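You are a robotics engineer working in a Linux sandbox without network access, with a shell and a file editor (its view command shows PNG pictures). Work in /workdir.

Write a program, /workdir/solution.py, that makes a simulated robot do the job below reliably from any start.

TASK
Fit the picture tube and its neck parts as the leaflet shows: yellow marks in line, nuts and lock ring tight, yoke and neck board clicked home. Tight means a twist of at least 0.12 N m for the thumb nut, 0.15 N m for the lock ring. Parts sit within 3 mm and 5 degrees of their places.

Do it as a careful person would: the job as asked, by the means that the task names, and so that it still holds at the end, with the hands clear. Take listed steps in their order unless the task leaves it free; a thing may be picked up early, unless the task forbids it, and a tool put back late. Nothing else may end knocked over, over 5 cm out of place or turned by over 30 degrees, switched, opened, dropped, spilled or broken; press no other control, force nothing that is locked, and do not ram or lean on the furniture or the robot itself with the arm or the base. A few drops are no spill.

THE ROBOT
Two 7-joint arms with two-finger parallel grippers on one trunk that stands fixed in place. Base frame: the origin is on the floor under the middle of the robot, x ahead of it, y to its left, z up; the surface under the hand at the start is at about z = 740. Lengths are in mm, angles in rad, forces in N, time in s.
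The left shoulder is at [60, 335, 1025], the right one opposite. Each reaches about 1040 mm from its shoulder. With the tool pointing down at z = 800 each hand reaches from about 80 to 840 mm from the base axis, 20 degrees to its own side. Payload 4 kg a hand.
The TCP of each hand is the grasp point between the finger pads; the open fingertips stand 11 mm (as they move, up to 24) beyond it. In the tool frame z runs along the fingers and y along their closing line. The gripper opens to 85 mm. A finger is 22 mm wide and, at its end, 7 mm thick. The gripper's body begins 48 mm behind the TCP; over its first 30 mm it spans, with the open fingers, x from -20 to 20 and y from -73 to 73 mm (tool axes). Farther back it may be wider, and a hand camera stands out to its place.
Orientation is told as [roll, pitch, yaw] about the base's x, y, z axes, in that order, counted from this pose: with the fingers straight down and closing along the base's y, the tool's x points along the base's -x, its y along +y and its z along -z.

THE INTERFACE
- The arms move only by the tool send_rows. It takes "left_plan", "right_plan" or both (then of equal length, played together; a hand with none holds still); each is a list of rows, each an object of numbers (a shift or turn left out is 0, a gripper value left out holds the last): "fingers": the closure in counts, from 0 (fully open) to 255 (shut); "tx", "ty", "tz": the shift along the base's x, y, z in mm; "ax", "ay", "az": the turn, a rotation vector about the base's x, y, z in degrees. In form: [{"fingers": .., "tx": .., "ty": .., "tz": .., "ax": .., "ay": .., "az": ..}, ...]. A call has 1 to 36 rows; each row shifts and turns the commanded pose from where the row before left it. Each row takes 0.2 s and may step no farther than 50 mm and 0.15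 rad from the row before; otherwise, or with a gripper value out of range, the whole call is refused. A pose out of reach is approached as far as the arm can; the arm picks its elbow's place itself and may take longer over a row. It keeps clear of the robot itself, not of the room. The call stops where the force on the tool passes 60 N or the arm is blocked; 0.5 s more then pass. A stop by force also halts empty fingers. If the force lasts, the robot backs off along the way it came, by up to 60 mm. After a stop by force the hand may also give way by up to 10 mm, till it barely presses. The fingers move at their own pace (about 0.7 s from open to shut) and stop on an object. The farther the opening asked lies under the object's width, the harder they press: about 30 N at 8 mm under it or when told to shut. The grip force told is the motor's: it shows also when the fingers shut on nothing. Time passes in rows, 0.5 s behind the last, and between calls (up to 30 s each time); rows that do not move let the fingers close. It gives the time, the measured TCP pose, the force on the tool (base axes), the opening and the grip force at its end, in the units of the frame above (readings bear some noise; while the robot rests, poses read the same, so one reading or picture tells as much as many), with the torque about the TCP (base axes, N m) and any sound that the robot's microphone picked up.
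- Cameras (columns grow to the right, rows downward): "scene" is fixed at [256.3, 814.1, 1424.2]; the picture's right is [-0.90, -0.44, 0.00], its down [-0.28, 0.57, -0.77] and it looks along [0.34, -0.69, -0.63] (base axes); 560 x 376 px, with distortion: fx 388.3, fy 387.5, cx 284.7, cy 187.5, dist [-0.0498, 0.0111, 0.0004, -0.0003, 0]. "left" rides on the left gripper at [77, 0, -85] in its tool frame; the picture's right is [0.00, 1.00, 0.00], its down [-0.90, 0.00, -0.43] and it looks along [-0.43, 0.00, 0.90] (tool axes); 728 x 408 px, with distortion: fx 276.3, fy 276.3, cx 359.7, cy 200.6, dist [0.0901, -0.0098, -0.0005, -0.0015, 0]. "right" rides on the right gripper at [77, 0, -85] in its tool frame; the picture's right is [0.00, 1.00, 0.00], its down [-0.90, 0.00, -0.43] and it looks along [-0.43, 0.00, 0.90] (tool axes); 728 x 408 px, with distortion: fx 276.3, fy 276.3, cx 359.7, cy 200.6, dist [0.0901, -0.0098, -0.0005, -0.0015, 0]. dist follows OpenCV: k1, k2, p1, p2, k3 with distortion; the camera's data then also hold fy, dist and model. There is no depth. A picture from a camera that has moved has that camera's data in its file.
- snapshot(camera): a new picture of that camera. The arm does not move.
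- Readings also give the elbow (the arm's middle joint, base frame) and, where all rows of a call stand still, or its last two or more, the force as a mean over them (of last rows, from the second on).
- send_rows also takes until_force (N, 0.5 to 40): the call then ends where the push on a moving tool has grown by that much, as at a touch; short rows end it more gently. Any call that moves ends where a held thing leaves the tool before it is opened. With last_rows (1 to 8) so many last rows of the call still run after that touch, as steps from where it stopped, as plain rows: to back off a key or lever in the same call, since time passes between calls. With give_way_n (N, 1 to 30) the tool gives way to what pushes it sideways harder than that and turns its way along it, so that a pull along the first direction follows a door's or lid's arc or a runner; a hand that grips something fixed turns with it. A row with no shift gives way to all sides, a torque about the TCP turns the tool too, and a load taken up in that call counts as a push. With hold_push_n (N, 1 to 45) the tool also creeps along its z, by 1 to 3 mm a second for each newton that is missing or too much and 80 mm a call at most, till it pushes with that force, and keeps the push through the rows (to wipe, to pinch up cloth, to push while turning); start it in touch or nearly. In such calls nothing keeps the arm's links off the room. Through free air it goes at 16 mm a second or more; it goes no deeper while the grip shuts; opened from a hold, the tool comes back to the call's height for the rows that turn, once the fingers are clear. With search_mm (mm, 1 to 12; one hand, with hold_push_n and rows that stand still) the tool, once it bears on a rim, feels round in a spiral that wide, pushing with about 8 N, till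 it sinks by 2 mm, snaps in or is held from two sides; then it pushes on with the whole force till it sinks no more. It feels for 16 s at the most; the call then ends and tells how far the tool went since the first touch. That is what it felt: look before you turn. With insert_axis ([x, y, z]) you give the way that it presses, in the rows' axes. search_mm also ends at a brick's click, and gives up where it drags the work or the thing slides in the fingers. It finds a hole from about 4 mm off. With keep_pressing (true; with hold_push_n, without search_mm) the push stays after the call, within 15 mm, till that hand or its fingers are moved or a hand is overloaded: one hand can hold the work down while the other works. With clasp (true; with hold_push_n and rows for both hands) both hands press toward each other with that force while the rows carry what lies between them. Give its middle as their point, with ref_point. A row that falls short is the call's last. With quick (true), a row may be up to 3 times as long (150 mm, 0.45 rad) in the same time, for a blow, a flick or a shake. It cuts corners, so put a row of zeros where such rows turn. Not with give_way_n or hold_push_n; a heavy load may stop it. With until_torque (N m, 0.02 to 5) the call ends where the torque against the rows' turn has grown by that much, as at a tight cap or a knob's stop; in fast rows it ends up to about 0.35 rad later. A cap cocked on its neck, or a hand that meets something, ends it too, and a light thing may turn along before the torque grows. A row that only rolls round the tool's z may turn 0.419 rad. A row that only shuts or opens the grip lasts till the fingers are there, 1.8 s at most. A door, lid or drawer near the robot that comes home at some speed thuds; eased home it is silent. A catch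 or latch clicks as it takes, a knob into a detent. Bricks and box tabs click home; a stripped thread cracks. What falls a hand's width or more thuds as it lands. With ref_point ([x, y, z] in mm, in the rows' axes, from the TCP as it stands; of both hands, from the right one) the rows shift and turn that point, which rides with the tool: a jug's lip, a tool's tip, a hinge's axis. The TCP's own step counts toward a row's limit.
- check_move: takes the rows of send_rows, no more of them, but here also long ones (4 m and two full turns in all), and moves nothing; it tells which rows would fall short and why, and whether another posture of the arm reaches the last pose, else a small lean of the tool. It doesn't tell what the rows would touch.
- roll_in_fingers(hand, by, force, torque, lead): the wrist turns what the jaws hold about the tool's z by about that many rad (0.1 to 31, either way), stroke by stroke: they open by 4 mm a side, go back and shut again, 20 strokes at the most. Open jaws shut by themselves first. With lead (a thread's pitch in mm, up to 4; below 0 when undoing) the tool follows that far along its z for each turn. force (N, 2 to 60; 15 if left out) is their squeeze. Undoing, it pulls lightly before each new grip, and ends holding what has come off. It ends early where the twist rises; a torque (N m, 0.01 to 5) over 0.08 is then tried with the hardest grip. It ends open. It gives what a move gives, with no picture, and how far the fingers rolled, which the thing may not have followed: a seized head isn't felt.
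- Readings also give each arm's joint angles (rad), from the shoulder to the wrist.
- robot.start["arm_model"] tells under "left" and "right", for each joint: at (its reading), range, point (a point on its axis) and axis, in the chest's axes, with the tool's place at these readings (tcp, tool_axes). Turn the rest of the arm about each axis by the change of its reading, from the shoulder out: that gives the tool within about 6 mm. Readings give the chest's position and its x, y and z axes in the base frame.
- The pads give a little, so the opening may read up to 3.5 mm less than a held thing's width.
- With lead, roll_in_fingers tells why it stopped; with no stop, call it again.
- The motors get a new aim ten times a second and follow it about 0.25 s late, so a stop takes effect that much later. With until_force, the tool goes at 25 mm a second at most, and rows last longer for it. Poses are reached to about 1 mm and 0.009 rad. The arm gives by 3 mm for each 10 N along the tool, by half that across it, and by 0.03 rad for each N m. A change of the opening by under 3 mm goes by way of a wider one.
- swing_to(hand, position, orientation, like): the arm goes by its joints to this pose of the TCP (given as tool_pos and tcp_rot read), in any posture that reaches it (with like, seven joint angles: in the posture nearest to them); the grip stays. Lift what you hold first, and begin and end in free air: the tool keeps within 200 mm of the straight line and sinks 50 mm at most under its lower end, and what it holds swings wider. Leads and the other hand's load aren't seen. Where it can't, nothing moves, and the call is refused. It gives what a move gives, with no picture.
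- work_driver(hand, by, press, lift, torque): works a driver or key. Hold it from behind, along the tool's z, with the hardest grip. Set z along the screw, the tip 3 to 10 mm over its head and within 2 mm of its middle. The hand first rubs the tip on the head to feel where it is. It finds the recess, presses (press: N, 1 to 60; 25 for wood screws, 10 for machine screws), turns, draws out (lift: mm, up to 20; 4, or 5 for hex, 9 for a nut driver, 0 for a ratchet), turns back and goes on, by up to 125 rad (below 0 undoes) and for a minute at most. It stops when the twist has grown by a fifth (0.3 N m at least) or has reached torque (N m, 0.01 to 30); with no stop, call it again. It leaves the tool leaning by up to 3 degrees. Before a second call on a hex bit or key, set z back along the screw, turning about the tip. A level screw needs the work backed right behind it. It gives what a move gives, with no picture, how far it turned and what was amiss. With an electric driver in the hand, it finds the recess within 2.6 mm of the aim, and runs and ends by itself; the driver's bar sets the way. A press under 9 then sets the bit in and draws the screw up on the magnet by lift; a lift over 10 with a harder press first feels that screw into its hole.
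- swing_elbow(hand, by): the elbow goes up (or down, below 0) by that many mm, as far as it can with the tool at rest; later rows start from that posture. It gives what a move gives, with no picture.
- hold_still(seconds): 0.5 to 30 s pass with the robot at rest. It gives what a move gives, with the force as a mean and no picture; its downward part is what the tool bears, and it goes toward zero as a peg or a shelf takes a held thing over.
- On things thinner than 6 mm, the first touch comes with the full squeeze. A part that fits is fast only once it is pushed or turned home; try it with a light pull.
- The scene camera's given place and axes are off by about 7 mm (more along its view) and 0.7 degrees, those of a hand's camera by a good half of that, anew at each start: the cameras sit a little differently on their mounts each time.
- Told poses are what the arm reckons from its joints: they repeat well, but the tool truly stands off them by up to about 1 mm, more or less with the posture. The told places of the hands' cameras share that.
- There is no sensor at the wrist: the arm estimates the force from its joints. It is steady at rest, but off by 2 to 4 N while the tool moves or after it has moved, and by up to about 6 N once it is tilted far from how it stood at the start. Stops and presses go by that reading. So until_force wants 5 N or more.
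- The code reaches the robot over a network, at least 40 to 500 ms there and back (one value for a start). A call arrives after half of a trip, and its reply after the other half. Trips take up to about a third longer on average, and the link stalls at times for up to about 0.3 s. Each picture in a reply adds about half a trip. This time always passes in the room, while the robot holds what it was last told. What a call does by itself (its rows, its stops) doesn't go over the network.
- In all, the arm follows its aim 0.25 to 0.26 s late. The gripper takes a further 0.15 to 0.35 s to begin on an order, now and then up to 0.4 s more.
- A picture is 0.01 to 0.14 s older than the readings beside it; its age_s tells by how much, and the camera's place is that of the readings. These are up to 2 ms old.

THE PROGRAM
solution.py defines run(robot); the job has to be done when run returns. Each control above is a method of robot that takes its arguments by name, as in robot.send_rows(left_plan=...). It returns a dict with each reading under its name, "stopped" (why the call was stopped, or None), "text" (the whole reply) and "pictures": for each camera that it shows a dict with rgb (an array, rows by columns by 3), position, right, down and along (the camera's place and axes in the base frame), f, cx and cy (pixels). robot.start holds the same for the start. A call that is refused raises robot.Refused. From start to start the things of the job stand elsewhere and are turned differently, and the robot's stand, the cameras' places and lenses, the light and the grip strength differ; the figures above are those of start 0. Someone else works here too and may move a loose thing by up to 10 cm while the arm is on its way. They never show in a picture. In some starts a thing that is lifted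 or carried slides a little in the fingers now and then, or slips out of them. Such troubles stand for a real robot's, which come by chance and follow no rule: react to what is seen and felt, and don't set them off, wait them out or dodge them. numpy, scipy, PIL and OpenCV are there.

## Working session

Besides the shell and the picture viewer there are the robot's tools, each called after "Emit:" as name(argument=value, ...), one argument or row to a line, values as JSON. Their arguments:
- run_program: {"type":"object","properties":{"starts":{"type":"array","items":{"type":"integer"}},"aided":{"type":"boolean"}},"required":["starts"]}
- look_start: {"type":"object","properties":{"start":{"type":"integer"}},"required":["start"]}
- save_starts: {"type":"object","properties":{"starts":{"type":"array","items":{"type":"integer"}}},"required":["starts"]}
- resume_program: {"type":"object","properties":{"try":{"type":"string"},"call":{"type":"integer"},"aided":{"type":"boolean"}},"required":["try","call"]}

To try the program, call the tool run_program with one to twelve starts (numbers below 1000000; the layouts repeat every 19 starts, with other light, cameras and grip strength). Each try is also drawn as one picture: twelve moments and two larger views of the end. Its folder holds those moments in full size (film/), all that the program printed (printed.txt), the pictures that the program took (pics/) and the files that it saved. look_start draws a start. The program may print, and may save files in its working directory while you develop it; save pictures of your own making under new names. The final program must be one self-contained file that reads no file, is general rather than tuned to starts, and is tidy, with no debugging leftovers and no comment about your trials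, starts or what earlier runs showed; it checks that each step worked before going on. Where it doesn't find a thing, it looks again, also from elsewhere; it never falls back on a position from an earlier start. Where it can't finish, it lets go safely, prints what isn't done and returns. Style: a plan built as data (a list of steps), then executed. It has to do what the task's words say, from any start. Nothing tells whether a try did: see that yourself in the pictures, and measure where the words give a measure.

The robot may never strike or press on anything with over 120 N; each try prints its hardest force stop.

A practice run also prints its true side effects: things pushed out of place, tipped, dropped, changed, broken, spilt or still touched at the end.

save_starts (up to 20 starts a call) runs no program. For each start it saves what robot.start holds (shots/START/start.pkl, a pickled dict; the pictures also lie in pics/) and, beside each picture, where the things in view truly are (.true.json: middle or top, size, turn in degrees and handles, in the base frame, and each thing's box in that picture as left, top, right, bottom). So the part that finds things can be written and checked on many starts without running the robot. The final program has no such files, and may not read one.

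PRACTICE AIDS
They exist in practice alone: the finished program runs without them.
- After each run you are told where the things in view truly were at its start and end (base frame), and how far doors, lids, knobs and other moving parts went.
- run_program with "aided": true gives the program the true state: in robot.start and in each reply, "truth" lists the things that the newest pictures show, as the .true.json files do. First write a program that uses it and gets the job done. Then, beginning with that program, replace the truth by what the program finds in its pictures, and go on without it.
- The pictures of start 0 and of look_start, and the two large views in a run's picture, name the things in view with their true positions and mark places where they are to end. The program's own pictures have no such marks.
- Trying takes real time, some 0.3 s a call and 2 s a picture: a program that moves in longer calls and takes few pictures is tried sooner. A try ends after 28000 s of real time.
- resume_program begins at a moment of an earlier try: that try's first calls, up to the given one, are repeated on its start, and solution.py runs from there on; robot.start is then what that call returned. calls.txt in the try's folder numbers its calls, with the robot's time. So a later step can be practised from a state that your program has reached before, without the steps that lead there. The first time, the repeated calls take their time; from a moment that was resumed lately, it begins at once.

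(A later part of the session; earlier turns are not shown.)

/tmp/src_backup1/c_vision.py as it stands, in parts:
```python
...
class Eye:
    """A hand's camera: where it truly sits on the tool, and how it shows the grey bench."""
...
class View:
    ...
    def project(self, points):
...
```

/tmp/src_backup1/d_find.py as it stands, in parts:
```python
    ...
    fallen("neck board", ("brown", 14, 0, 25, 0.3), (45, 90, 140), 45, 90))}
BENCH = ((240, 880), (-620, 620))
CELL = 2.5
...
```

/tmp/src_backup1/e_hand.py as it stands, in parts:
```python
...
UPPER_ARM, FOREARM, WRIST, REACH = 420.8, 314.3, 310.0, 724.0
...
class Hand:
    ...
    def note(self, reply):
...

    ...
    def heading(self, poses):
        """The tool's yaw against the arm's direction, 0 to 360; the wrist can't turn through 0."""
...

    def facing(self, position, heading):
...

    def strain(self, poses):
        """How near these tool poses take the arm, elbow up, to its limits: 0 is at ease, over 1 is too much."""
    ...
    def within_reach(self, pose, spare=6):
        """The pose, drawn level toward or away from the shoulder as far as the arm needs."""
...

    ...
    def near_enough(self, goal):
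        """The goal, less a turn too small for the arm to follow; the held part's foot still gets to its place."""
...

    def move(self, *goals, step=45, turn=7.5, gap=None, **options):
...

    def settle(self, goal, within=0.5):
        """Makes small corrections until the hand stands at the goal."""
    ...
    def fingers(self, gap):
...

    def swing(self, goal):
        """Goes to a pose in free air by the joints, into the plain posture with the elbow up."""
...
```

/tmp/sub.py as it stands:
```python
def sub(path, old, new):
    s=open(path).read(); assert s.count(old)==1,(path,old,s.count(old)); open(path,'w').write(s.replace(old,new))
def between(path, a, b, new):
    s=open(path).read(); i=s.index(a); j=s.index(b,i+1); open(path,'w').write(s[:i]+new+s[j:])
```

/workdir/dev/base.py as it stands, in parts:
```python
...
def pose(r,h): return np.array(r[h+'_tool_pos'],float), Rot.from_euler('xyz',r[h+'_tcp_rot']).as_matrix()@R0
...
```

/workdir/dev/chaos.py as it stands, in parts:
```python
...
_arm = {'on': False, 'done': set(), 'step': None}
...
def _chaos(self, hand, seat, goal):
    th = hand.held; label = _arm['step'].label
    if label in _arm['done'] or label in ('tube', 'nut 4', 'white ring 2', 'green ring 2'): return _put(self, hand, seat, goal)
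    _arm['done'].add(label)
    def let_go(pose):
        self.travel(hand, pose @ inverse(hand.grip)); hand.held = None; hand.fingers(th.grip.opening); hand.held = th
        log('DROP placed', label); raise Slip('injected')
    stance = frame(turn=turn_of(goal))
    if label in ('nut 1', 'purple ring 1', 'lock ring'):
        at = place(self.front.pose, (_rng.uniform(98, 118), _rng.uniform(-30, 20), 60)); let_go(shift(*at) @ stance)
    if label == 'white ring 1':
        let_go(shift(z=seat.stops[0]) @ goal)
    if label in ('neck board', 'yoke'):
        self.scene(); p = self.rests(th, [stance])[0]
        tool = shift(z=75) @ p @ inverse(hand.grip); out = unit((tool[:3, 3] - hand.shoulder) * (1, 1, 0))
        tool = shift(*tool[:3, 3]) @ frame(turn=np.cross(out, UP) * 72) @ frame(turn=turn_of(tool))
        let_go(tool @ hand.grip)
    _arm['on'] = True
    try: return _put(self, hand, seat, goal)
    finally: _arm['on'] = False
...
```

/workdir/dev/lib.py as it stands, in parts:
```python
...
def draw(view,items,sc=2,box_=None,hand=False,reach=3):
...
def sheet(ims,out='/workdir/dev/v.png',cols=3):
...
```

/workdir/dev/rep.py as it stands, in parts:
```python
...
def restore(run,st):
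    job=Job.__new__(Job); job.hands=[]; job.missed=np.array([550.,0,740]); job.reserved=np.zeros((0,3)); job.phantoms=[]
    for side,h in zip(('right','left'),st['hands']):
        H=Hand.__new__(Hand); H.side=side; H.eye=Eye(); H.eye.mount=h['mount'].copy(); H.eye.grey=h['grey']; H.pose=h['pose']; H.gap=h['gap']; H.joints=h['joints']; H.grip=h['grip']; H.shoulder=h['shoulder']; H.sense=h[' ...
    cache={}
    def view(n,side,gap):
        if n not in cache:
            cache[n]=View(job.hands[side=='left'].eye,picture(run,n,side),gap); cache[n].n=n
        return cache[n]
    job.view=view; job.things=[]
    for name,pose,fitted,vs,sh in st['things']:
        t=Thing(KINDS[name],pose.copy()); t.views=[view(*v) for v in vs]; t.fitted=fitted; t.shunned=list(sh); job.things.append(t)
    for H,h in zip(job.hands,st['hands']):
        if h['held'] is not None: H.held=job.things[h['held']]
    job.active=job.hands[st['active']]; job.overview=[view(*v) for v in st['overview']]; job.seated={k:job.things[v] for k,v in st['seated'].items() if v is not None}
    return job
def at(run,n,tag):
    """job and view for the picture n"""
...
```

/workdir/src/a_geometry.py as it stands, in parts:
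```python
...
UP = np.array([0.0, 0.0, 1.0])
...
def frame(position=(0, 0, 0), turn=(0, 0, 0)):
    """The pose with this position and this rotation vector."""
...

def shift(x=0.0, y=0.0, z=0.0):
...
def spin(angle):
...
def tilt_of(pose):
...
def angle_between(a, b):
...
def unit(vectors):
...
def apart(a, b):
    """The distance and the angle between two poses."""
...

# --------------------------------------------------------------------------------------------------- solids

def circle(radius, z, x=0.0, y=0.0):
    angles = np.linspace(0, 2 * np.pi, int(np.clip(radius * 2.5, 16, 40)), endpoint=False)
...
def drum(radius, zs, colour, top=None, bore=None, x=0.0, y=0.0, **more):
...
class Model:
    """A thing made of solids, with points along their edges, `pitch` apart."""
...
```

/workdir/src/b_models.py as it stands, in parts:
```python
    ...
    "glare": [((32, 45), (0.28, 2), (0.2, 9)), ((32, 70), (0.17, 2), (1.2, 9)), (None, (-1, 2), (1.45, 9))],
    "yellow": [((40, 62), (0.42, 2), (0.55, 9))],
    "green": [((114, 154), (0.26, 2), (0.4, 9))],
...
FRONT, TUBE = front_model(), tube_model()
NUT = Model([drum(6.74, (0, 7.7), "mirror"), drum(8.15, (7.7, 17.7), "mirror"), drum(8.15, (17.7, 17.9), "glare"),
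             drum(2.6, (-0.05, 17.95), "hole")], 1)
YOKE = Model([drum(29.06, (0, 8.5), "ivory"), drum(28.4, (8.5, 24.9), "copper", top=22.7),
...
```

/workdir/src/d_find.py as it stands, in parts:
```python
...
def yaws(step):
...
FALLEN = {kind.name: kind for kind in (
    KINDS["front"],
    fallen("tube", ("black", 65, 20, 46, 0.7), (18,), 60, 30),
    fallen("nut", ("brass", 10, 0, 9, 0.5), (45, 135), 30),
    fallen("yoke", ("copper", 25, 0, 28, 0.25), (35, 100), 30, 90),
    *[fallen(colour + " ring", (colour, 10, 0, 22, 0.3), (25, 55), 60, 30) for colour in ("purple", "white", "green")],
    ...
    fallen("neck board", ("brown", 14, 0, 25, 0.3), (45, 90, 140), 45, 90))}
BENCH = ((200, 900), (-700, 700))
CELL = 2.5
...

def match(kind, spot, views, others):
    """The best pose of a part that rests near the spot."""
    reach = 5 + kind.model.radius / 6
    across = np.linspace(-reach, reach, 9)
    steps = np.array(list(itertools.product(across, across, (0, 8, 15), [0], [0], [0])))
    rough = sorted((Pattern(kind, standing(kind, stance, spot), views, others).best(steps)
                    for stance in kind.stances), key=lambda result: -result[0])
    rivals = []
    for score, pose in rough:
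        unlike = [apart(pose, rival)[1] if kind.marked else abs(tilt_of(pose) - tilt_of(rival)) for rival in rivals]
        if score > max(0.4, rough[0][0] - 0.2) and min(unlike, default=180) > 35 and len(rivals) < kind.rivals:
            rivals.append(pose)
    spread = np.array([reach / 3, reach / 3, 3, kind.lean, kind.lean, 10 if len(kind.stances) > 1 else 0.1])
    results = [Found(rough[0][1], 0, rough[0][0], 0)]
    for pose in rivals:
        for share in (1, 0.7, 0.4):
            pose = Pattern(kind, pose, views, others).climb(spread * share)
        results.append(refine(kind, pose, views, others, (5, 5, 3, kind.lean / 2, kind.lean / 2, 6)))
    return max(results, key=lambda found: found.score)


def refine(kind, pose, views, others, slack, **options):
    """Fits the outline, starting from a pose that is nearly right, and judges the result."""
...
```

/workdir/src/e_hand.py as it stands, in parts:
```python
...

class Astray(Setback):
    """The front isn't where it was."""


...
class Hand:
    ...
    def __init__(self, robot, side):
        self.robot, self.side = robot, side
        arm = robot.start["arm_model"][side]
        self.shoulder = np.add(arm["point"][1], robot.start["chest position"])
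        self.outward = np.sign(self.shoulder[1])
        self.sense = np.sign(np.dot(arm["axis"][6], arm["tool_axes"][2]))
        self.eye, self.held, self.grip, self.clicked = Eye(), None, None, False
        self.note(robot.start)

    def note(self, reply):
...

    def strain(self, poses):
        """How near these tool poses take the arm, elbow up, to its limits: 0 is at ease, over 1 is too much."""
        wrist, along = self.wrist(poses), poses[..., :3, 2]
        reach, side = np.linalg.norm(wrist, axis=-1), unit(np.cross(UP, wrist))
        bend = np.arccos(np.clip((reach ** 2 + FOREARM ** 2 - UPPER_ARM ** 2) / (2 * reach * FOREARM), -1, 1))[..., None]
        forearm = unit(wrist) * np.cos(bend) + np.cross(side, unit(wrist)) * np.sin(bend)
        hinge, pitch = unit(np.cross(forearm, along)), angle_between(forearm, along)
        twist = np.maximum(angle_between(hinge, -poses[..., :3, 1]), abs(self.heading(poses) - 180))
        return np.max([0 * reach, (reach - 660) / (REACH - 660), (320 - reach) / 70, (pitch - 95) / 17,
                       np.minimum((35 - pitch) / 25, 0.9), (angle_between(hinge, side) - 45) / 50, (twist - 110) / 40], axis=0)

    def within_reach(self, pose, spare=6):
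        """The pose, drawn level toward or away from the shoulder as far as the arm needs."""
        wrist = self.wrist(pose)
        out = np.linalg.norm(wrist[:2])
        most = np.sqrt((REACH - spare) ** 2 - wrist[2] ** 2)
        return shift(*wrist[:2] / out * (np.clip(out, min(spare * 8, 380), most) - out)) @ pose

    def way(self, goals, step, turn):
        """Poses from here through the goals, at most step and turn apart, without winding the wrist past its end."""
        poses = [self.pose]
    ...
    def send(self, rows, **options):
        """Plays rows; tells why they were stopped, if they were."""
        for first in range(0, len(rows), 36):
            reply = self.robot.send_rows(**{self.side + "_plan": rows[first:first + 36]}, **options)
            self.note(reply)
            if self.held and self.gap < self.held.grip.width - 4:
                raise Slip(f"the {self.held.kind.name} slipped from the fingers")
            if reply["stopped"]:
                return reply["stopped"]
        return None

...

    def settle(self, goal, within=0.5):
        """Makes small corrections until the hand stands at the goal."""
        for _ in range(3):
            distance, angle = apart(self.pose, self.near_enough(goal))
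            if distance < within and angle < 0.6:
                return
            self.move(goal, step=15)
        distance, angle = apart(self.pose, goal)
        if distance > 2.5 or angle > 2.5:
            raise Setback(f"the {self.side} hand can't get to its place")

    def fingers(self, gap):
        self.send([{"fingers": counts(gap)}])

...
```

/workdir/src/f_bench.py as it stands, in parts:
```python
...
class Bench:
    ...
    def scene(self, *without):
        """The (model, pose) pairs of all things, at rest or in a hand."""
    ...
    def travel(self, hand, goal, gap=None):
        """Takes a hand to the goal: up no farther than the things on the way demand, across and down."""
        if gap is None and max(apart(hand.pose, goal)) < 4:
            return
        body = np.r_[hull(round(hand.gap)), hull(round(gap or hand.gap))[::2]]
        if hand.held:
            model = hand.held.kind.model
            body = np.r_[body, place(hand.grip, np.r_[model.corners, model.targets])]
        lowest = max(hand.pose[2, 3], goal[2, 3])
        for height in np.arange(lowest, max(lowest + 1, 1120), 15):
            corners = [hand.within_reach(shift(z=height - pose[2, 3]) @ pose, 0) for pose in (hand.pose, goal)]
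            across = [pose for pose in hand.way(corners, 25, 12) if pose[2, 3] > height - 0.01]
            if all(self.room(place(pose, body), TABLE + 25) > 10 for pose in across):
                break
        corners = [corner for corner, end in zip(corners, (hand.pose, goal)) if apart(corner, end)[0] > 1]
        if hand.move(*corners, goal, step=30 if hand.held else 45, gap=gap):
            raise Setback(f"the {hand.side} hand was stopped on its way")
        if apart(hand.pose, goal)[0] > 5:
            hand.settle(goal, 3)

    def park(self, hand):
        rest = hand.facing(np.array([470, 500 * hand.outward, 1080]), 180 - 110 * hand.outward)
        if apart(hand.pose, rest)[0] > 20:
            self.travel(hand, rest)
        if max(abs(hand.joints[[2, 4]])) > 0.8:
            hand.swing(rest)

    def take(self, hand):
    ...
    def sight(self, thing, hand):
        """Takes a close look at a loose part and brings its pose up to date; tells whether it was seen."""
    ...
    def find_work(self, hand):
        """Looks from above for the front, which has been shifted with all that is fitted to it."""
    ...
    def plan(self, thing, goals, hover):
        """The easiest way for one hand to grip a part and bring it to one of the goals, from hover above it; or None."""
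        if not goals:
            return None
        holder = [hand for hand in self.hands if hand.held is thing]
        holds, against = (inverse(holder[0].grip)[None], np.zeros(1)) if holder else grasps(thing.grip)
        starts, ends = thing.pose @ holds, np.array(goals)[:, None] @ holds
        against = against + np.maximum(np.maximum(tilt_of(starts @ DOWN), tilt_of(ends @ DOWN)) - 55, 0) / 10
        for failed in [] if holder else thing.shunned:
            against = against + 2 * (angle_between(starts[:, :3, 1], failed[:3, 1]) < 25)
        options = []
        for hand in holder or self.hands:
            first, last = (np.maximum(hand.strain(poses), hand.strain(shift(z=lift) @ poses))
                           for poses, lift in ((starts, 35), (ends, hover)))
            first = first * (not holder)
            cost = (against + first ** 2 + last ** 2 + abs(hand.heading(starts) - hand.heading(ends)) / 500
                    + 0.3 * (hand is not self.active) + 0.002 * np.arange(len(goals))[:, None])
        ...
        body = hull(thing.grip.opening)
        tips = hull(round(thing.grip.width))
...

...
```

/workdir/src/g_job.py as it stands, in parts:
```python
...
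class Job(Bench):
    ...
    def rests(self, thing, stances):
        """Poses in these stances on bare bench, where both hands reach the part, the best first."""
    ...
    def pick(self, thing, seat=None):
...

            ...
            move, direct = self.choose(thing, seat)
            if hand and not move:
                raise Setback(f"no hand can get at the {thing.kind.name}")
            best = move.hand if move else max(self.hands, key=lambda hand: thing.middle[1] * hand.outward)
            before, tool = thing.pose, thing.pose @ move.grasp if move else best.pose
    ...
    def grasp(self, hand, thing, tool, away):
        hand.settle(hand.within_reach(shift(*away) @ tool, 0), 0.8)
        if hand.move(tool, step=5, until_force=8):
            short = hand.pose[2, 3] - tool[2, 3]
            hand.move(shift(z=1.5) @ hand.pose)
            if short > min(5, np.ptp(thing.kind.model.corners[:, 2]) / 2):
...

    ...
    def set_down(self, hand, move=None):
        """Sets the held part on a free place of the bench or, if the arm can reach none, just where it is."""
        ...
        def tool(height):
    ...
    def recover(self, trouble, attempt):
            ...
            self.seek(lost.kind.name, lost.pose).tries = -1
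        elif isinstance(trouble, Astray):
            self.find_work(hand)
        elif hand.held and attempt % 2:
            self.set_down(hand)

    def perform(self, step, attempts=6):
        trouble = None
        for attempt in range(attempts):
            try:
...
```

```bash
cd /workdir; grep -n "STEP lock ring\|STEP neck board" runs/023_start7/log.txt; sed -n '/STEP lock ring/,$p' runs/023_start7/log.txt | cut -c1-260 | sed 's/right hand out of reach, approached as far as the arm can//' | sed -n 38,75p
```

```text
814:STEP lock ring fit_part #617 t1152
874:STEP neck board fit_part #663 t1229
   #646 1206.1 send_ r n4 [ -0.5  -0.6  -1.7   0.1  -0.1 -16.2] f74  -> [494.6  73.5 857.4] [   0.1   -0.2 -116.8] F[1.5 0.8 0.3] T[-0.14, 0.44, 0.21] g60.0/0 q[  16   81 -100   67  -94 -102  159]  
   sight @647 lock ring [495.   73.4 751.2] y0.0 t0.0 | err [ 0.  -1.6 -3.8] dy-0 truetilt 3 foot 747.0 moved [0.4 0. ] 0.80(c0.87 e0.85) 0.78(c0.85 e0.85) 0.48(c0.74 e0.29) cpu0.8
   choose right direct=True lean 0 heading 242>245 strain 0.00 0.00 cpu0.7
   #648 1209.6 send_ r n8 [  0.4  -0.1 -68.3   0.3   0.1  41.8] f86  -> [494.   71.5 855.7] [   0.     0.4 -100.1] F[ 2.4 -0.2 -0.7] T[-0.19, 0.42, 0.14] g55.9/0 q[  17   89 -114   69  -82 -112  175]  ['
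   #649 1210.5 send_ r n5 [  1.    1.9 -66.6  -0.4  -0.   25.1]  -> [494.1  70.9 855.1] [   0.1    0.4 -100.1] F[ 1.7 -0.3 -0.7] T[-0.11, 0.47, 0.15] g55.9/0 q[  16   87 -109   69  -86 -109  175]  [': ro
   #650 1211.4 send_ r n5 [  0.9   2.5 -66.   -0.4   0.1  25.1]  -> [494.1  71.  855. ] [   0.     0.4 -100.1] F[ 1.7 -0.4 -0.7] T[-0.06, 0.42, 0.15] g55.9/0 q[  16   87 -109   69  -86 -109  175]  [': ro
   #651 1212.4 send_ r n5 [  0.9   2.4 -65.9  -0.4  -0.   25.1]  -> [494.7  70.4 854.2] [   0.     0.4 -100.1] F[ 1.6 -0.3 -0.3] T[0.0, 0.28, 0.02] g55.9/0 q[  17   87 -110   69  -85 -109  175]  [': row 
   choose right direct=True lean 0 heading 242>245 strain 0.00 0.00 cpu0.7
   #652 1214.7 send_ r n4 [  0.3   3.    2.9  -0.4   0.1 -16.9] f74  -> [495.   71.9 856.7] [  -0.1   -0.4 -116.9] F[ 1.2  0.1 -0.6] T[-0.08, 0.36, 0.05] g60.0/0 q[  16   81  -98   67  -96 -101  159]  
   sight @653 lock ring [495.1  73.3 751.1] y0.0 t0.0 | err [ 0.1 -1.7 -3.9] dy-0 truetilt 3 foot 747.0 moved [0.2 0. ] 0.80(c0.87 e0.85) 0.80(c0.86 e0.84) 0.48(c0.70 e0.38) cpu0.8
   choose right direct=True lean 0 heading 242>245 strain 0.00 0.00 cpu0.7
   #654 1218.4 send_ r n8 [  0.1   1.4 -67.7   0.4  -0.2  41.9] f86  -> [494.2  73.4 856.7] [  -0.1    0.  -100.3] F[0.5 0.4 0.2] T[-0.11, -0.14, 0.16] g55.9/0 q[  16   84 -104   67  -90 -106  175]  [': 
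   #655 1219.3 send_ r n5 [  0.9  -0.1 -67.7   0.   -0.1  25.3]  -> [495.1  72.3 855. ] [  -0.1    0.  -100.3] F[-0.1  1.1  0.4] T[-0.19, -0.15, 0.12] g55.9/0 q[  16   84 -104   67  -90 -105  175]  [': r
   #656 1220.2 send_ r n5 [  0.    1.  -66.    0.   -0.1  25.3]  -> [495.2  71.1 853.6] [   0.     0.  -100.3] F[0.1 0.8 1.1] T[-0.27, -0.06, 0.13] g55.9/0 q[  16   84 -104   68  -90 -105  175]  [': row 
   #657 1221.2 send_ r n5 [ -0.1   2.2 -64.6   0.   -0.   25.3]  -> [495.5  70.3 852.4] [  -0.1    0.  -100.3] F[ 0.4  0.5 -0.2] T[-0.32, 0.11, 0.18] g55.9/0 q[  16   84 -104   68  -90 -105  175]  [': ro
   choose right direct=True lean 0 heading 242>245 strain 0.00 0.00 cpu0.6
   #658 1223.4 send_ r n4 [ -0.4   3.    4.6  -0.   -0.1 -16.7] f74  -> [495.   73.7 857. ] [   0.1   -0.1 -117.3] F[2.5 0.6 0.5] T[-0.16, 0.39, -0.02] g60.0/0 q[  16   81  -99   67  -95 -102  159]  
   sight @659 lock ring [495.1  73.5 751.2] y0.0 t0.0 | err [ 0.1 -1.5 -3.8] dy-0 truetilt 3 foot 747.0 moved [0.2 0. ] 0.81(c0.86 e0.87) 0.81(c0.87 e0.87) 0.48(c0.76 e0.26) cpu0.7
   choose right direct=True lean 0 heading 242>245 strain 0.00 0.00 cpu0.6
   #660 1226.5 send_ r n8 [  0.1  -0.2 -67.9   0.1   0.1  42.3] f86  -> [494.5  72.8 857.3] [   0.2    0.1 -100.2] F[ 2.1  0.8 -0.5] T[-0.15, 0.39, 0.12] g55.9/0 q[  17   85 -107   68  -88 -107  175]  ['
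   #661 1227.4 send_ r n5 [  0.6   0.7 -68.2  -0.1   0.2  25.2]  -> [494.7  72.7 857.2] [   0.2    0.  -100.4] F[ 2.5  1.2 -1.2] T[-0.15, 0.44, 0.1] g55.9/0 q[  17   85 -107   68  -88 -107  175]  [': row
   #662 1228.4 send_ r n5 [  0.4   0.8 -68.1  -0.    0.2  25.4]  -> [494.7  72.7 857.2] [   0.2    0.  -100.4] F[ 2.1  1.  -1. ] T[-0.14, 0.36, 0.08] g55.9/0 q[  17   85 -107   68  -88 -107  175]  [': ro
   #663 1229.3 send_ r n5 [  0.4   0.8 -68.1  -0.    0.2  25.4]  -> [494.7  72.7 857.2] [   0.2    0.  -100.4] F[ 2.1  0.9 -1.3] T[-0.11, 0.38, 0.09] g55.9/0 q[  17   85 -107   68  -88 -107  175]  [': ro
STEP neck board fit_part #663 t1229
   choose right direct=True lean 0 heading 184>155 strain 0.36 0.00 cpu0.1
   #664 1231.1 send_ r n24 [ -66.8 -486.3   10.7    0.2    0.1 -132.9] f74  -> [495.5  71.4 868.1] [  -0.1   -0.2 -100.9] F[ 2.2  0.4 -0.6] T[-0.14, 0.36, 0.15] g60.0/0 q[  17   83 -106   67  -90 -107  175]  ['right hand out of reach, approached as far as the 
   #665 1238.4 send_ r n33 [ -67.6 -485.    -0.2    0.    -0.4 -132.5]  -> [ 429.1 -413.6  868.4] [ -0.2   0.1 127.1] F[1.5 0.5 0.7] T[-0.16, 0.29, 0.04] g60.0/0 q[ -59   70  -98  113 -111  -89   72]  
   sight NOTSEEN @666 neck board [ 427.9 -413.6  754.1] y80.4 t0.0 | err [  1.9 208.4   0.1] dy-58 truetilt 0 foot 740.0 moved [0. 0.] 0.31(c0.61 e0.04) 0.27(c0.51 e0.05) 0.25(c0.46 e0.06) 0.28(c0.48 e0.17) cpu0.6
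   seek
   #667 1242.2 send_ r n11 [ -1.2  -0.  151.6   0.1   0.2 -50.4] f0  -> [ 427.7 -413.2 1020.4] [ 0.1  0.3 76.6] F[ 0.8 -1.1  0.3] T[0.14, 0.16, 0.18] g85.2/0 q[ -64   45  -97   97 -135  -90   41]  
   #669 1248.0 send_ r n25 [  0.2  -0.4  -0.4   0.5   0.2 180. ] f0  -> [ 427.4 -412.2 1019.5] [  -0.1    0.  -125.7] F[3.  0.6 0.8] T[-0.11, 0.43, 0.15] g85.2/0 q[ -52   69 -123   98 -118 -117  176]  ['
   choose right direct=True lean 0 heading 267>155 strain 0.00 0.00 cpu0.1
   #671 1251.9 send_ r n12 [  -1.4 -213.  -151.8   -0.1   -0.1  -53.8] f74  -> [ 425.7 -624.7  867.4] [   0.1   -0.2 -179.6] F[ 2.5 -0.2 -0.2] T[-0.19, 0.38, 0.12] g60.0/0 q[ -78   74  -96   95 -106  -95  162]  
   sight @672 neck board [ 426.8 -622.3  754.1] y137.6 t0.0 | err [ 0.8 -0.3  0.1] dy-0 truetilt 0 foot 740.0 moved [3.1 0.1] 0.82(c0.88 e0.86) 0.60(c0.79 e0.52) 0.82(c0.88 e0.86) 0.82(c0.88 e0.86) cpu1.3
   choose right direct=True lean 0 heading 267>155 strain 0.00 0.00 cpu0.1
   #673 1255.4 send_ r n9 [  1.1   2.4 -64.2   0.1  -0.1  47.2] f154  -> [ 425.4 -622.9  868.1] [   0.5    0.1 -160.6] F[ 0.4 -1.   1.5] T[0.02, 0.14, 0.08] g33.1/0 q[ -72   90 -118   96  -92 -117  175]  ['right hand out of reach, approached as far as the arm 
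   #674 1256.4 send_ r n5 [  1.4   0.6 -64.9   0.3   0.4  28.2]  -> [ 425.1 -622.1  867. ] [   0.5    0.  -160.1] F[0.5 0.1 2. ] T[-0.06, 0.02, -0.04] g33.1/0 q[ -72   91 -117   97  -92 -117  175]  [': r
   #675 1257.3 send_ r n5 [  1.7  -0.2 -63.8   0.4   0.3  27.7]  -> [ 424.6 -621.7  866.1] [   0.5    0.  -160.2] F[1.4 0.  2.3] T[-0.06, 0.12, 0.06] g33.1/0 q[ -72   91 -117   97  -92 -117  175]  [': ro
```

```bash
cd /workdir; cat > /tmp/t.py <<'EOF'
exec(open('/workdir/dev/rep.py').read())
ims=[]
for run,n,c in (('023_start4',65,(496,-26,751)),('023_start4',67,(496,-26,751)),('023_start7',68,(522,74,753)),('023_start7',71,(522,74,753)),('023_start7',74,(522,74,753)),('023_start7',76,(522,74,753))):
    job,v,a=at('/workdir/runs/'+run,n,'sight'); p=v.project(np.array(c,float)); b=[int(max(p[0]-50,0)),int(max(p[1]-40,0))]; b+=[b[0]+100,b[1]+80]
    ims.append(draw(v,[],sc=4,box_=b))
sheet(ims,cols=3)
EOF
python3 /tmp/t.py
```

```text
(no output)
```

View /workdir/dev/v.png

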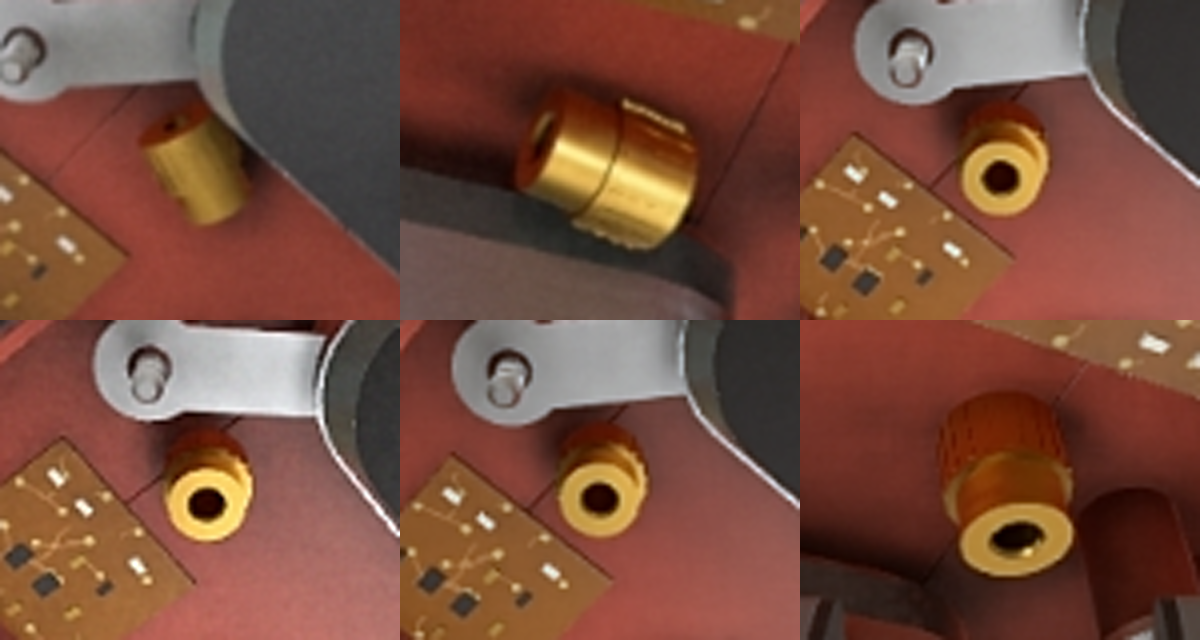

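```bash
cd /workdir; cat > /tmp/e4.py <<'EOF'
exec(open('/tmp/sub.py').read())
# hand
sub('src/e_hand.py', '''class Astray(Setback):''', '''class Stuck(Setback):
    """The arm hasn't got to where it was sent."""


class Astray(Setback):''')
sub('src/e_hand.py', '''        self.eye, self.held, self.grip, self.clicked = Eye(), None, None, False
''', '''        self.eye, self.held, self.grip, self.clicked, self.unreached = Eye(), None, None, False, []
''')
between('src/e_hand.py', '    def strain(self, poses):', '    def within_reach', '''    def strain(self, poses):
        """How near these tool poses take the arm, elbow up, to its limits: 0 is at ease, over 1 is too much."""
        wrist, along = self.wrist(poses), poses[..., :3, 2]
        reach, side = np.linalg.norm(wrist, axis=-1), unit(np.cross(UP, wrist))
        bend = np.arccos(np.clip((reach ** 2 + FOREARM ** 2 - UPPER_ARM ** 2) / (2 * reach * FOREARM), -1, 1))
        forearm = unit(wrist) * np.cos(bend)[..., None] + np.cross(side, unit(wrist)) * np.sin(bend)[..., None]
        hinge, pitch = unit(np.cross(forearm, along)), angle_between(forearm, along)
        twist = np.maximum(angle_between(hinge, -poses[..., :3, 1]), abs(self.heading(poses) - 180))
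        other_shoulder = np.linalg.norm(wrist + self.shoulder * (0, 2, 0), axis=-1)
        failures = sum(alike(poses, pose, 70, 25) for pose in self.unreached) + 0 * reach
        return np.max([(reach - 660) / (REACH - 660), (320 - reach) / 70, (400 - other_shoulder) / 120,
                       (pitch - 95) / 17, np.minimum((35 - pitch) / 25, 0.9), (angle_between(hinge, side) - 45) / 50,
                       (twist - 110) / 40, (0.88 + 0.08 * failures) * (failures > 0)], axis=0)

    @property
    def twisted(self):
        """Whether the wrist has flipped over or the elbow has swung far aside."""
        return self.joints[5] < -0.1 or abs(self.joints[2]) > 1.75

''')
sub('src/e_hand.py', '''        """Plays rows; tells why they were stopped, if they were."""''', '''        """Plays rows, as far as the arm can follow them; tells why they were stopped, if they were."""''')
sub('src/e_hand.py', '''            if reply["stopped"]:
                return reply["stopped"]''', '''            if reply["stopped"] or "out of reach" in reply["text"]:
                return reply["stopped"]''')
between('src/e_hand.py', '    def settle(self, goal', '    def fingers(self', '''    def settle(self, goal, within=0.5):
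        """Makes small corrections until the hand stands at the goal."""
        for _ in range(3):
            distance, angle = apart(self.pose, self.near_enough(goal))
            if distance < within and angle < 0.6:
                return
            if distance < 30 and angle < 20:
                self.move(goal, step=15)
        if max(apart(self.pose, goal)) > max(within, 2.5):
            self.unreached.append(goal)
            raise Stuck(f"the {self.side} hand can't get to its place")

''')
sub('src/a_geometry.py', '''

# --------------------------------------------------------------------------------------------------- solids''', '''

def alike(poses, pose, distance, angle):
    """Which of the poses lie within this distance and this angle of a pose."""
    trace = (poses[..., :3, :3] * pose[:3, :3]).sum(axis=(-2, -1))
    near = np.linalg.norm(poses[..., :3, 3] - pose[:3, 3], axis=-1) < distance
    return near & (trace > 1 + 2 * np.cos(np.radians(angle)))


# --------------------------------------------------------------------------------------------------- solids''')
# bench
sub('src/f_bench.py', '''        if gap is None and max(apart(hand.pose, goal)) < 4:
            return
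''', '''        if gap is None and max(apart(hand.pose, goal)) < 4:
            return
        if hand.twisted and not alike(hand.pose, goal, 50, 15):
            self.unwind(hand)
''')
sub('src/f_bench.py', '''        if apart(hand.pose, goal)[0] > 5:
            hand.settle(goal, 3)

    def park(self, hand):
        rest = hand.facing(np.array([470, 500 * hand.outward, 1080]), 180 - 110 * hand.outward)
        if apart(hand.pose, rest)[0] > 20:
            self.travel(hand, rest)
        if max(abs(hand.joints[[2, 4]])) > 0.8:
            hand.swing(rest)
''', '''        if not alike(hand.pose, goal, 5, 5):
            hand.settle(goal, 3)

    @staticmethod
    def unwind(hand):
        """Lifts a hand clear of everything, and swings the arm aside into its plain posture."""
        for roll in (0, 30, 30):
            if hand.pose[2, 3] < 1040:
                hand.move(hand.pose @ spin(-roll * hand.sense * np.sign(hand.joints[6])))
                hand.move(hand.within_reach(shift(z=1080 - hand.pose[2, 3]) @ hand.pose, 0))
        hand.swing(hand.rest)

    def park(self, hand):
        if apart(hand.pose, hand.rest)[0] > 20:
            self.travel(hand, hand.rest)
        if max(abs(hand.joints[[2, 4]])) > 0.8:
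            hand.swing(hand.rest)
''')
sub('src/e_hand.py', '''        self.note(robot.start)
''', '''        self.rest = self.facing(np.array([470, 500 * self.outward, 1080]), 180 - 110 * self.outward)
        self.note(robot.start)
''')
sub('src/f_bench.py', '''        for failed in [] if holder else thing.shunned:
            against = against + 2 * (angle_between(starts[:, :3, 1], failed[:3, 1]) < 25)
''', '''        failed = sum(alike(starts, pose @ half, 25, 28) for pose in thing.shunned for half in yaws(180))
''')
sub('src/f_bench.py', '''            first = first * (not holder)
''', '''            first = (first + failed) * (not holder)
''')
# job
sub('src/g_job.py', '''            if hand and not move:
                raise Setback''', '''            if hand and not move:
                thing.shunned.clear()
                raise Setback''')
sub('src/g_job.py', '''        if hand.move(tool, step=5, until_force=8):
            short = hand.pose[2, 3] - tool[2, 3]
            hand.move(shift(z=1.5) @ hand.pose)''', '''        touched = hand.move(tool, step=5, until_force=8)
        short = hand.pose[2, 3] - tool[2, 3]
        if touched or short > 2:
            hand.move(shift(z=1.5) @ hand.pose)''')
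sub('src/g_job.py', '''        elif isinstance(trouble, Astray):
            self.find_work(hand)
        elif hand.held and attempt % 2:
            self.set_down(hand)
''', '''        elif isinstance(trouble, Astray):
            self.find_work(hand)
        else:
            if isinstance(trouble, Stuck):
                self.unwind(hand)
            if hand.held and attempt % 2:
                self.set_down(hand)
''')
sub('dev/rep.py', "H.held=None;", "H.held=None; H.unreached=[];")
# nut
sub('src/b_models.py', '''    "yellow": [((40, 62)''', '''    "sheen": [((9, 45), (0.28, 2), (0.2, 9)), ((32, 70), (0.17, 2), (1.2, 9)), (None, (-1, 2), (1.45, 9))],
    "yellow": [((40, 62)''')
sub('src/b_models.py', '''NUT = Model([drum(6.74, (0, 7.7), "mirror"), drum(8.15, (7.7, 17.7), "mirror"), drum(8.15, (17.7, 17.9), "glare"),
             drum(2.6, (-0.05, 17.95), "hole")], 1)''', '''NUT = Model([drum(6.74, (0.02, 7.7), "mirror"), drum(8.15, (7.7, 17.7), "mirror"), drum(8.15, (17.7, 17.9), "glare"),
             drum(6.74, (0, 0.02), "sheen"), drum(2.6, (-0.05, 17.95), "hole")], 1)''')
sub('src/d_find.py', '''def match(kind''', '''def plausible(found):
    """The score, less a little where the part would have to lean on something."""
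    return found.score - min(abs((tilt_of(found.pose) + 45) % 90 - 45), 12) / 150


def match(kind''')
sub('src/d_find.py', '''    return max(results, key=lambda found: found.score)


def refine(''', '''    return max(results, key=plausible if kind.name == "nut" else lambda found: found.score)


def refine(''')
EOF
python3 /tmp/e4.py; grep -n "rest\b" src/e_hand.py | head; cat > /tmp/t.py <<'EOF'
exec(open('/workdir/dev/rep.py').read())
for run,ns in (('023_start4',(65,67,109,111)),('023_start7',(68,71,74,76,78,92,94,130,132,163,166,168))):
  for n in ns:
    job,v,a=at('/workdir/runs/'+run,n,'sight'); th=a[0]; th.kind=FALLEN['nut']; t0=tilt_of(th.pose)
    _r=refine; L=[]
    def refine(*x,**k):
        f=_r(*x,**k); L.append('%.2f/t%.0f'%(f.score,tilt_of(f.pose))); return f
    ok=job.sight(th,job.active); refine=_r
    print(run,n,ok,'t%.0f>%.0f'%(t0,tilt_of(th.pose)),th.middle,L[:7])
EOF
python3 /tmp/t.py
```

```text
58:        self.rest = self.facing(np.array([470, 500 * self.outward, 1080]), 180 - 110 * self.outward)
023_start4 65 True t90>90 [495.71 -24.95 751.51] ['0.46/t92', '0.70/t116', '0.67/t95', '0.71/t134', '0.57/t67', '0.58/t33']
023_start4 67 True t135>90 [495.68 -26.82 751.73] ['0.89/t89', '0.78/t79', '0.57/t149', '0.55/t144', '0.68/t31']
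023_start4 109 True t0>180 [443.26 169.71 749.  ] ['0.85/t6', '0.89/t179', '0.86/t8', '0.66/t136', '0.59/t85', '0.63/t56']
023_start4 111 True t180>180 [443.61 169.38 749.  ] ['0.87/t179', '0.81/t175', '0.75/t6', '0.58/t104', '0.68/t45', '0.69/t144']
023_start7 68 True t180>180 [521.95  74.12 751.12] ['0.89/t174', '0.88/t174', '0.79/t15', '0.59/t111', '0.62/t101', '0.79/t17']
023_start7 71 True t16>180 [521.3   73.55 753.38] ['0.82/t19', '0.94/t179', '0.84/t13', '0.60/t123', '0.58/t82', '0.79/t20']
023_start7 74 True t180>180 [521.65  73.75 752.76] ['0.86/t177', '0.86/t178', '0.80/t14', '0.63/t133', '0.59/t86', '0.79/t16']
023_start7 76 True t12>180 [522.79  73.89 752.51] ['0.66/t15', '0.85/t180', '0.71/t10', '0.57/t100', '0.58/t66', '0.56/t101']
023_start7 78 True t180>180 [523.05  73.51 752.13] ['0.94/t180', '0.87/t180', '0.76/t8', '0.60/t134', '0.58/t64', '0.71/t21']
023_start7 92 True t90>90 [ 363.03 -113.5   749.09] ['0.92/t92', '0.95/t92', '0.94/t92', '0.58/t123']
023_start7 94 True t90>90 [ 362.73 -114.28  748.15] ['0.95/t92', '0.95/t92', '0.63/t41', '0.69/t118']
023_start7 130 True t90>90 [622.85 -73.31 748.15] ['0.96/t92', '0.96/t92', '0.75/t106', '0.96/t91']
023_start7 132 True t90>90 [623.17 -72.85 748.15] ['0.94/t92', '0.83/t98', '0.59/t43', '0.70/t127']
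023_start7 163 True t90>90 [618.6  166.17 748.15] ['0.92/t92', '0.92/t91', '0.56/t132', '0.52/t69']
023_start7 166 True t90>90 [619.06 166.17 748.15] ['0.76/t92', '0.76/t88', '0.53/t136', '0.40/t17', '0.29/t16', '0.49/t166']
023_start7 168 True t97>90 [620.25 166.72 748.15] ['0.88/t92', '0.89/t89', '0.50/t49', '0.52/t144', '0.40/t8', '0.50/t169']
```

```bash
cd /workdir; cat > /tmp/e5.py <<'EOF'
exec(open('/tmp/sub.py').read())
sub('src/f_bench.py', '''                hand.move(hand.within_reach(shift(z=1080 - hand.pose[2, 3]) @ hand.pose, 0))
''', '''                rises = (min(40, 1080 - hand.pose[2, 3]), 1080 - hand.pose[2, 3])
                hand.move(*[hand.within_reach(shift(z=rise) @ hand.pose, 0) for rise in rises])
''')
between('dev/chaos.py', "    if label in ('neck board', 'yoke'):", "    _arm['on'] = True", '''    if label in ('neck board', 'yoke'):
        self.scene(); mv = self.plan(th, self.rests(th, [t @ frame(turn=(0, 75 if label == 'yoke' else 70, 0)) @ r for t in yaws(30) for r in yaws(30 if label == 'yoke' else 90)]), 30)
        if mv: let_go(shift(z=8 if label == 'yoke' else 45) @ mv.goal)
''')
EOF
python3 /tmp/e5.py; cat dev/t5.py; ls shots | head -50
```

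```text
exec(open('/workdir/dev/data.py').read())
names=sys.argv[1].split(','); sets=SETS if len(sys.argv)<3 else [SETS[int(i)] for i in sys.argv[2].split(',')]
TN={'front':'television front','tube':'picture tube','nut':'thumb nut','yoke':'deflection yoke','lock ring':'lock ring','neck board':'neck board',**{c+' ring':c+' magnet ring' for c in RINGS}}
for p in sets:
    eyes,vs,T=loadc(p)
    for n in names:
        k=KINDS[n]; tt=[t for t in T if t['name']==TN[n]]
        oth=[(TUBE,true_pose(t)) for t in T if t['name']=='picture tube' and n not in('tube','front')]
        t0=time.time(); F=search(k,vs,oth,len(tt)); o=[]
        for f in F[:len(tt)+1]:
            m=place(f.pose,k.model.middle); d=[np.linalg.norm(m-t['centre']) for t in tt]; t=tt[np.argmin(d)]
            if min(d)<15: o.append('[%.2f c%.2f e%.2f d%.1f y%.0f t%.0f/%d]'%(f.score,f.colours,f.edges,min(d),wrap(yaw_of(f.pose)-t['yaw'])*k.marked,tilt_of(f.pose),t['tilt']))
            else: o.append('X(%.2f c%.2f e%.2f %d,%d)'%(f.score,f.colours,f.edges,*m[:2]))
        print(SETS.index(p),p[18:25],n,len(tt),' '.join(o),'%.1fs'%(time.time()-t0),flush=True)
0
1
10
11
12
13
14
15
16
17
18
2
3
4
5
6
7
8
9
```

```bash
cd /workdir; (timeout 550 python3 dev/t5.py nut > /tmp/a.txt 2>&1 & timeout 550 python3 dev/t5.py "front,tube,yoke,lock ring,neck board,white ring,purple ring,green ring" > /tmp/b.txt 2>&1; wait); cut -c1-200 /tmp/a.txt; grep -c . /tmp/b.txt; python3 - <<'EOF'
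import re
for l in open('/tmp/b.txt'):
    m=re.match(r'(\d+) (\S+) ([a-z ]+) (\d) (.*) ([\d.]+)s',l) 
    if not m: print('??',l.strip()); continue
    n=int(m.group(4)); good=re.findall(r'\[([\d.]+) c\S+ e\S+ d([\d.]+) y(\S+) t(\d+)/(\d+)\]',m.group(5))
    if len(good)<n or 'X' in m.group(5).split(']')[0] or any(float(g[1])>5 or abs(float(g[2]))>8 for g in good): print(l.strip())
EOF
```

```text
0 start0/ nut 4 [0.89 c0.92 e0.93 d0.6 y0 t0/0] [0.86 c0.92 e0.86 d6.1 y-0 t0/0] [0.85 c0.88 e0.92 d0.6 y0 t0/0] X(0.76 c0.97 e0.56 781,-636) X(0.70 c0.91 e0.54 740,-650) 3.3s
1 start1/ nut 4 [0.93 c0.94 e0.98 d1.1 y0 t0/0] [0.93 c0.93 e1.00 d0.7 y-0 t0/0] [0.91 c0.94 e0.95 d1.6 y-0 t0/0] [0.89 c0.90 e0.97 d1.0 y0 t0/0] 3.0s
2 start3/ nut 4 [0.97 c0.97 e1.00 d1.1 y-0 t0/0] [0.89 c0.91 e0.96 d1.2 y0 t0/0] [0.88 c0.90 e0.95 d1.1 y-0 t0/0] [0.83 c0.87 e0.91 d2.3 y0 t90/90] X(0.60 c0.79 e0.52 745,-667) 3.1s
3 start7/ nut 4 [0.95 c0.95 e0.99 d2.3 y-0 t0/0] [0.93 c0.96 e0.95 d1.6 y-0 t0/0] [0.92 c0.94 e0.97 d1.3 y0 t0/0] [0.92 c0.93 e0.98 d1.2 y0 t0/0] X(0.68 c0.95 e0.43 708,-681) 3.8s
4 start11 nut 4 [0.92 c0.93 e0.97 d1.9 y-0 t0/0] [0.83 c0.86 e0.92 d1.3 y0 t0/0] [0.78 c0.84 e0.86 d1.3 y0 t90/90] [0.77 c0.81 e0.90 d0.8 y-0 t0/0] 3.2s
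5 start12 nut 4 [0.94 c0.95 e0.98 d0.9 y-0 t0/0] [0.79 c0.84 e0.87 d0.9 y0 t0/0] [0.78 c0.85 e0.85 d0.3 y0 t0/0] [0.78 c0.84 e0.84 d1.0 y0 t0/0] 3.1s
6 start13 nut 4 [0.93 c0.93 e0.99 d1.5 y-0 t0/0] [0.91 c0.93 e0.95 d0.6 y0 t0/0] [0.88 c0.93 e0.88 d1.7 y-0 t0/0] [0.81 c0.89 e0.82 d0.7 y0 t0/0] 3.3s
7 start16 nut 4 [0.96 c0.97 e0.98 d0.5 y0 t0/0] [0.95 c0.96 e0.99 d0.5 y0 t0/0] [0.90 c0.90 e1.00 d2.5 y0 t0/0] [0.89 c0.91 e0.96 d1.4 y0 t0/0] 2.9s
8 start17 nut 4 [0.93 c0.96 e0.95 d1.5 y-0 t0/0] [0.86 c0.92 e0.88 d1.0 y0 t0/0] [0.85 c0.90 e0.89 d2.0 y0 t0/0] [0.76 c0.82 e0.86 d2.5 y-0 t0/0] X(0.65 c0.92 e0.43 746,-673) 3.5s
9 start21 nut 4 [0.93 c0.95 e0.95 d1.8 y0 t0/0] [0.92 c0.93 e0.98 d1.2 y-0 t0/0] [0.89 c0.89 e0.99 d0.4 y0 t0/0] [0.86 c0.87 e0.99 d1.7 y0 t0/0] 3.1s
10 start22 nut 4 [0.82 c0.90 e0.81 d0.9 y-0 t0/0] [0.78 c0.88 e0.78 d1.4 y0 t0/0] [0.77 c0.85 e0.82 d1.8 y0 t90/90] [0.75 c0.85 e0.77 d1.2 y-0 t0/0] X(0.66 c0.93 e0.41 758,-673) 5.0s
11 start24 nut 4 [0.94 c0.95 e0.99 d0.4 y0 t0/0] [0.94 c0.95 e0.99 d0.4 y-0 t0/0] [0.93 c0.93 e0.99 d0.7 y-0 t0/0] [0.92 c0.93 e0.98 d1.0 y0 t0/0] 3.1s
12 start25 nut 4 [0.96 c0.97 e0.98 d0.9 y0 t0/0] [0.96 c0.96 e1.00 d0.8 y-0 t0/0] [0.93 c0.95 e0.96 d1.0 y0 t0/0] [0.86 c0.91 e0.91 d1.5 y0 t90/90] 2.8s
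13 start26 nut 4 [0.90 c0.92 e0.97 d0.8 y0 t0/0] [0.78 c0.91 e0.72 d4.9 y-0 t0/0] [0.73 c0.89 e0.65 d4.9 y-0 t0/0] [0.72 c0.85 e0.70 d2.2 y0 t0/0] X(0.69 c0.96 e0.43 707,-674) 7.0s
14 start27 nut 4 [0.92 c0.92 e1.00 d2.1 y-0 t0/0] [0.87 c0.88 e0.99 d1.5 y0 t0/0] [0.83 c0.86 e0.95 d0.7 y0 t0/0] [0.80 c0.84 e0.91 d1.7 y0 t0/0] X(0.70 c0.89 e0.56 727,-641) 3.7s
15 start29 nut 4 [0.91 c0.92 e0.98 d1.2 y-0 t0/0] [0.82 c0.84 e0.95 d1.3 y-0 t0/0] [0.81 c0.89 e0.83 d0.9 y-0 t0/0] [0.78 c0.91 e0.71 d7.8 y-0 t90/0] 4.3s
128
15 start29 yoke 1 [0.81 c0.85 e0.90 d3.5 y-16 t0/0] 1.7s
```

```bash
cd /workdir; python3 - <<'EOF'
exec(open('/tmp/sub.py').read())
sub('src/d_find.py', "BENCH = ((200, 900), (-700, 700))", "BENCH = ((240, 880), (-620, 620))")
EOF
python3 dev/t5.py nut | cut -c1-200; python3 dev/build.py dev/hook.py dev/chaos.py; python3 -m py_compile solution.py
```

```text
0 start0/ nut 4 [0.89 c0.92 e0.93 d0.6 y0 t0/0] [0.86 c0.92 e0.86 d6.1 y-0 t0/0] [0.85 c0.88 e0.92 d0.6 y0 t0/0] [0.83 c0.85 e0.97 d0.8 y0 t0/0] 3.4s
1 start1/ nut 4 [0.93 c0.94 e0.98 d1.1 y0 t0/0] [0.93 c0.93 e1.00 d0.7 y-0 t0/0] [0.91 c0.94 e0.95 d1.6 y-0 t0/0] [0.89 c0.90 e0.97 d1.0 y0 t0/0] 3.1s
2 start3/ nut 4 [0.97 c0.97 e1.00 d1.1 y-0 t0/0] [0.89 c0.91 e0.96 d1.2 y0 t0/0] [0.88 c0.90 e0.95 d1.1 y-0 t0/0] [0.83 c0.87 e0.91 d2.3 y0 t90/90] 2.9s
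3 start7/ nut 4 [0.95 c0.95 e0.99 d2.3 y-0 t0/0] [0.93 c0.96 e0.95 d1.6 y-0 t0/0] [0.92 c0.94 e0.97 d1.3 y0 t0/0] [0.92 c0.93 e0.98 d1.2 y0 t0/0] 3.6s
4 start11 nut 4 [0.92 c0.93 e0.97 d1.9 y-0 t0/0] [0.83 c0.86 e0.92 d1.3 y0 t0/0] [0.78 c0.84 e0.86 d1.3 y0 t90/90] [0.77 c0.81 e0.90 d0.8 y-0 t0/0] 3.0s
5 start12 nut 4 [0.94 c0.95 e0.98 d0.9 y-0 t0/0] [0.79 c0.84 e0.87 d0.9 y0 t0/0] [0.78 c0.85 e0.85 d0.3 y0 t0/0] [0.78 c0.84 e0.84 d1.0 y0 t0/0] 3.1s
6 start13 nut 4 [0.93 c0.93 e0.99 d1.5 y-0 t0/0] [0.91 c0.93 e0.95 d0.6 y0 t0/0] [0.88 c0.93 e0.88 d1.7 y-0 t0/0] [0.81 c0.89 e0.82 d0.7 y0 t0/0] 3.0s
7 start16 nut 4 [0.96 c0.97 e0.98 d0.5 y0 t0/0] [0.95 c0.96 e0.99 d0.5 y0 t0/0] [0.90 c0.90 e1.00 d2.5 y0 t0/0] [0.89 c0.91 e0.96 d1.4 y0 t0/0] 3.0s
8 start17 nut 4 [0.93 c0.96 e0.95 d1.5 y-0 t0/0] [0.86 c0.92 e0.88 d1.0 y0 t0/0] [0.85 c0.90 e0.89 d2.0 y0 t0/0] [0.76 c0.82 e0.86 d2.5 y-0 t0/0] 2.8s
9 start21 nut 4 [0.93 c0.95 e0.95 d1.8 y0 t0/0] [0.92 c0.93 e0.98 d1.2 y-0 t0/0] [0.89 c0.89 e0.99 d0.4 y0 t0/0] [0.86 c0.87 e0.99 d1.7 y0 t0/0] 3.0s
10 start22 nut 4 [0.82 c0.90 e0.81 d0.9 y-0 t0/0] [0.78 c0.88 e0.78 d1.4 y0 t0/0] [0.77 c0.85 e0.82 d1.8 y0 t90/90] [0.75 c0.85 e0.77 d1.2 y-0 t0/0] 3.8s
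11 start24 nut 4 [0.94 c0.95 e0.99 d0.4 y0 t0/0] [0.94 c0.95 e0.99 d0.4 y-0 t0/0] [0.93 c0.93 e0.99 d0.7 y-0 t0/0] [0.92 c0.93 e0.98 d1.0 y0 t0/0] 2.8s
12 start25 nut 4 [0.96 c0.97 e0.98 d0.9 y0 t0/0] [0.96 c0.96 e1.00 d0.8 y-0 t0/0] [0.93 c0.95 e0.96 d1.0 y0 t0/0] [0.86 c0.91 e0.91 d1.5 y0 t90/90] 2.9s
13 start26 nut 4 [0.90 c0.92 e0.97 d0.8 y0 t0/0] [0.79 c0.85 e0.86 d2.8 y0 t0/0] [0.78 c0.90 e0.73 d4.9 y-0 t0/0] [0.76 c0.89 e0.72 d1.8 y-0 t0/0] X(0.57 c0.80 e0.42 446,-397) 8.6s
14 start27 nut 4 [0.92 c0.92 e1.00 d2.1 y-0 t0/0] [0.87 c0.88 e0.99 d1.5 y0 t0/0] [0.83 c0.86 e0.95 d0.7 y0 t0/0] [0.80 c0.84 e0.91 d1.7 y0 t0/0] 3.1s
15 start29 nut 4 [0.91 c0.92 e0.98 d1.2 y-0 t0/0] [0.82 c0.84 e0.95 d1.3 y-0 t0/0] [0.81 c0.89 e0.83 d0.9 y-0 t0/0] [0.78 c0.91 e0.71 d7.8 y-0 t90/0] 4.0s
```

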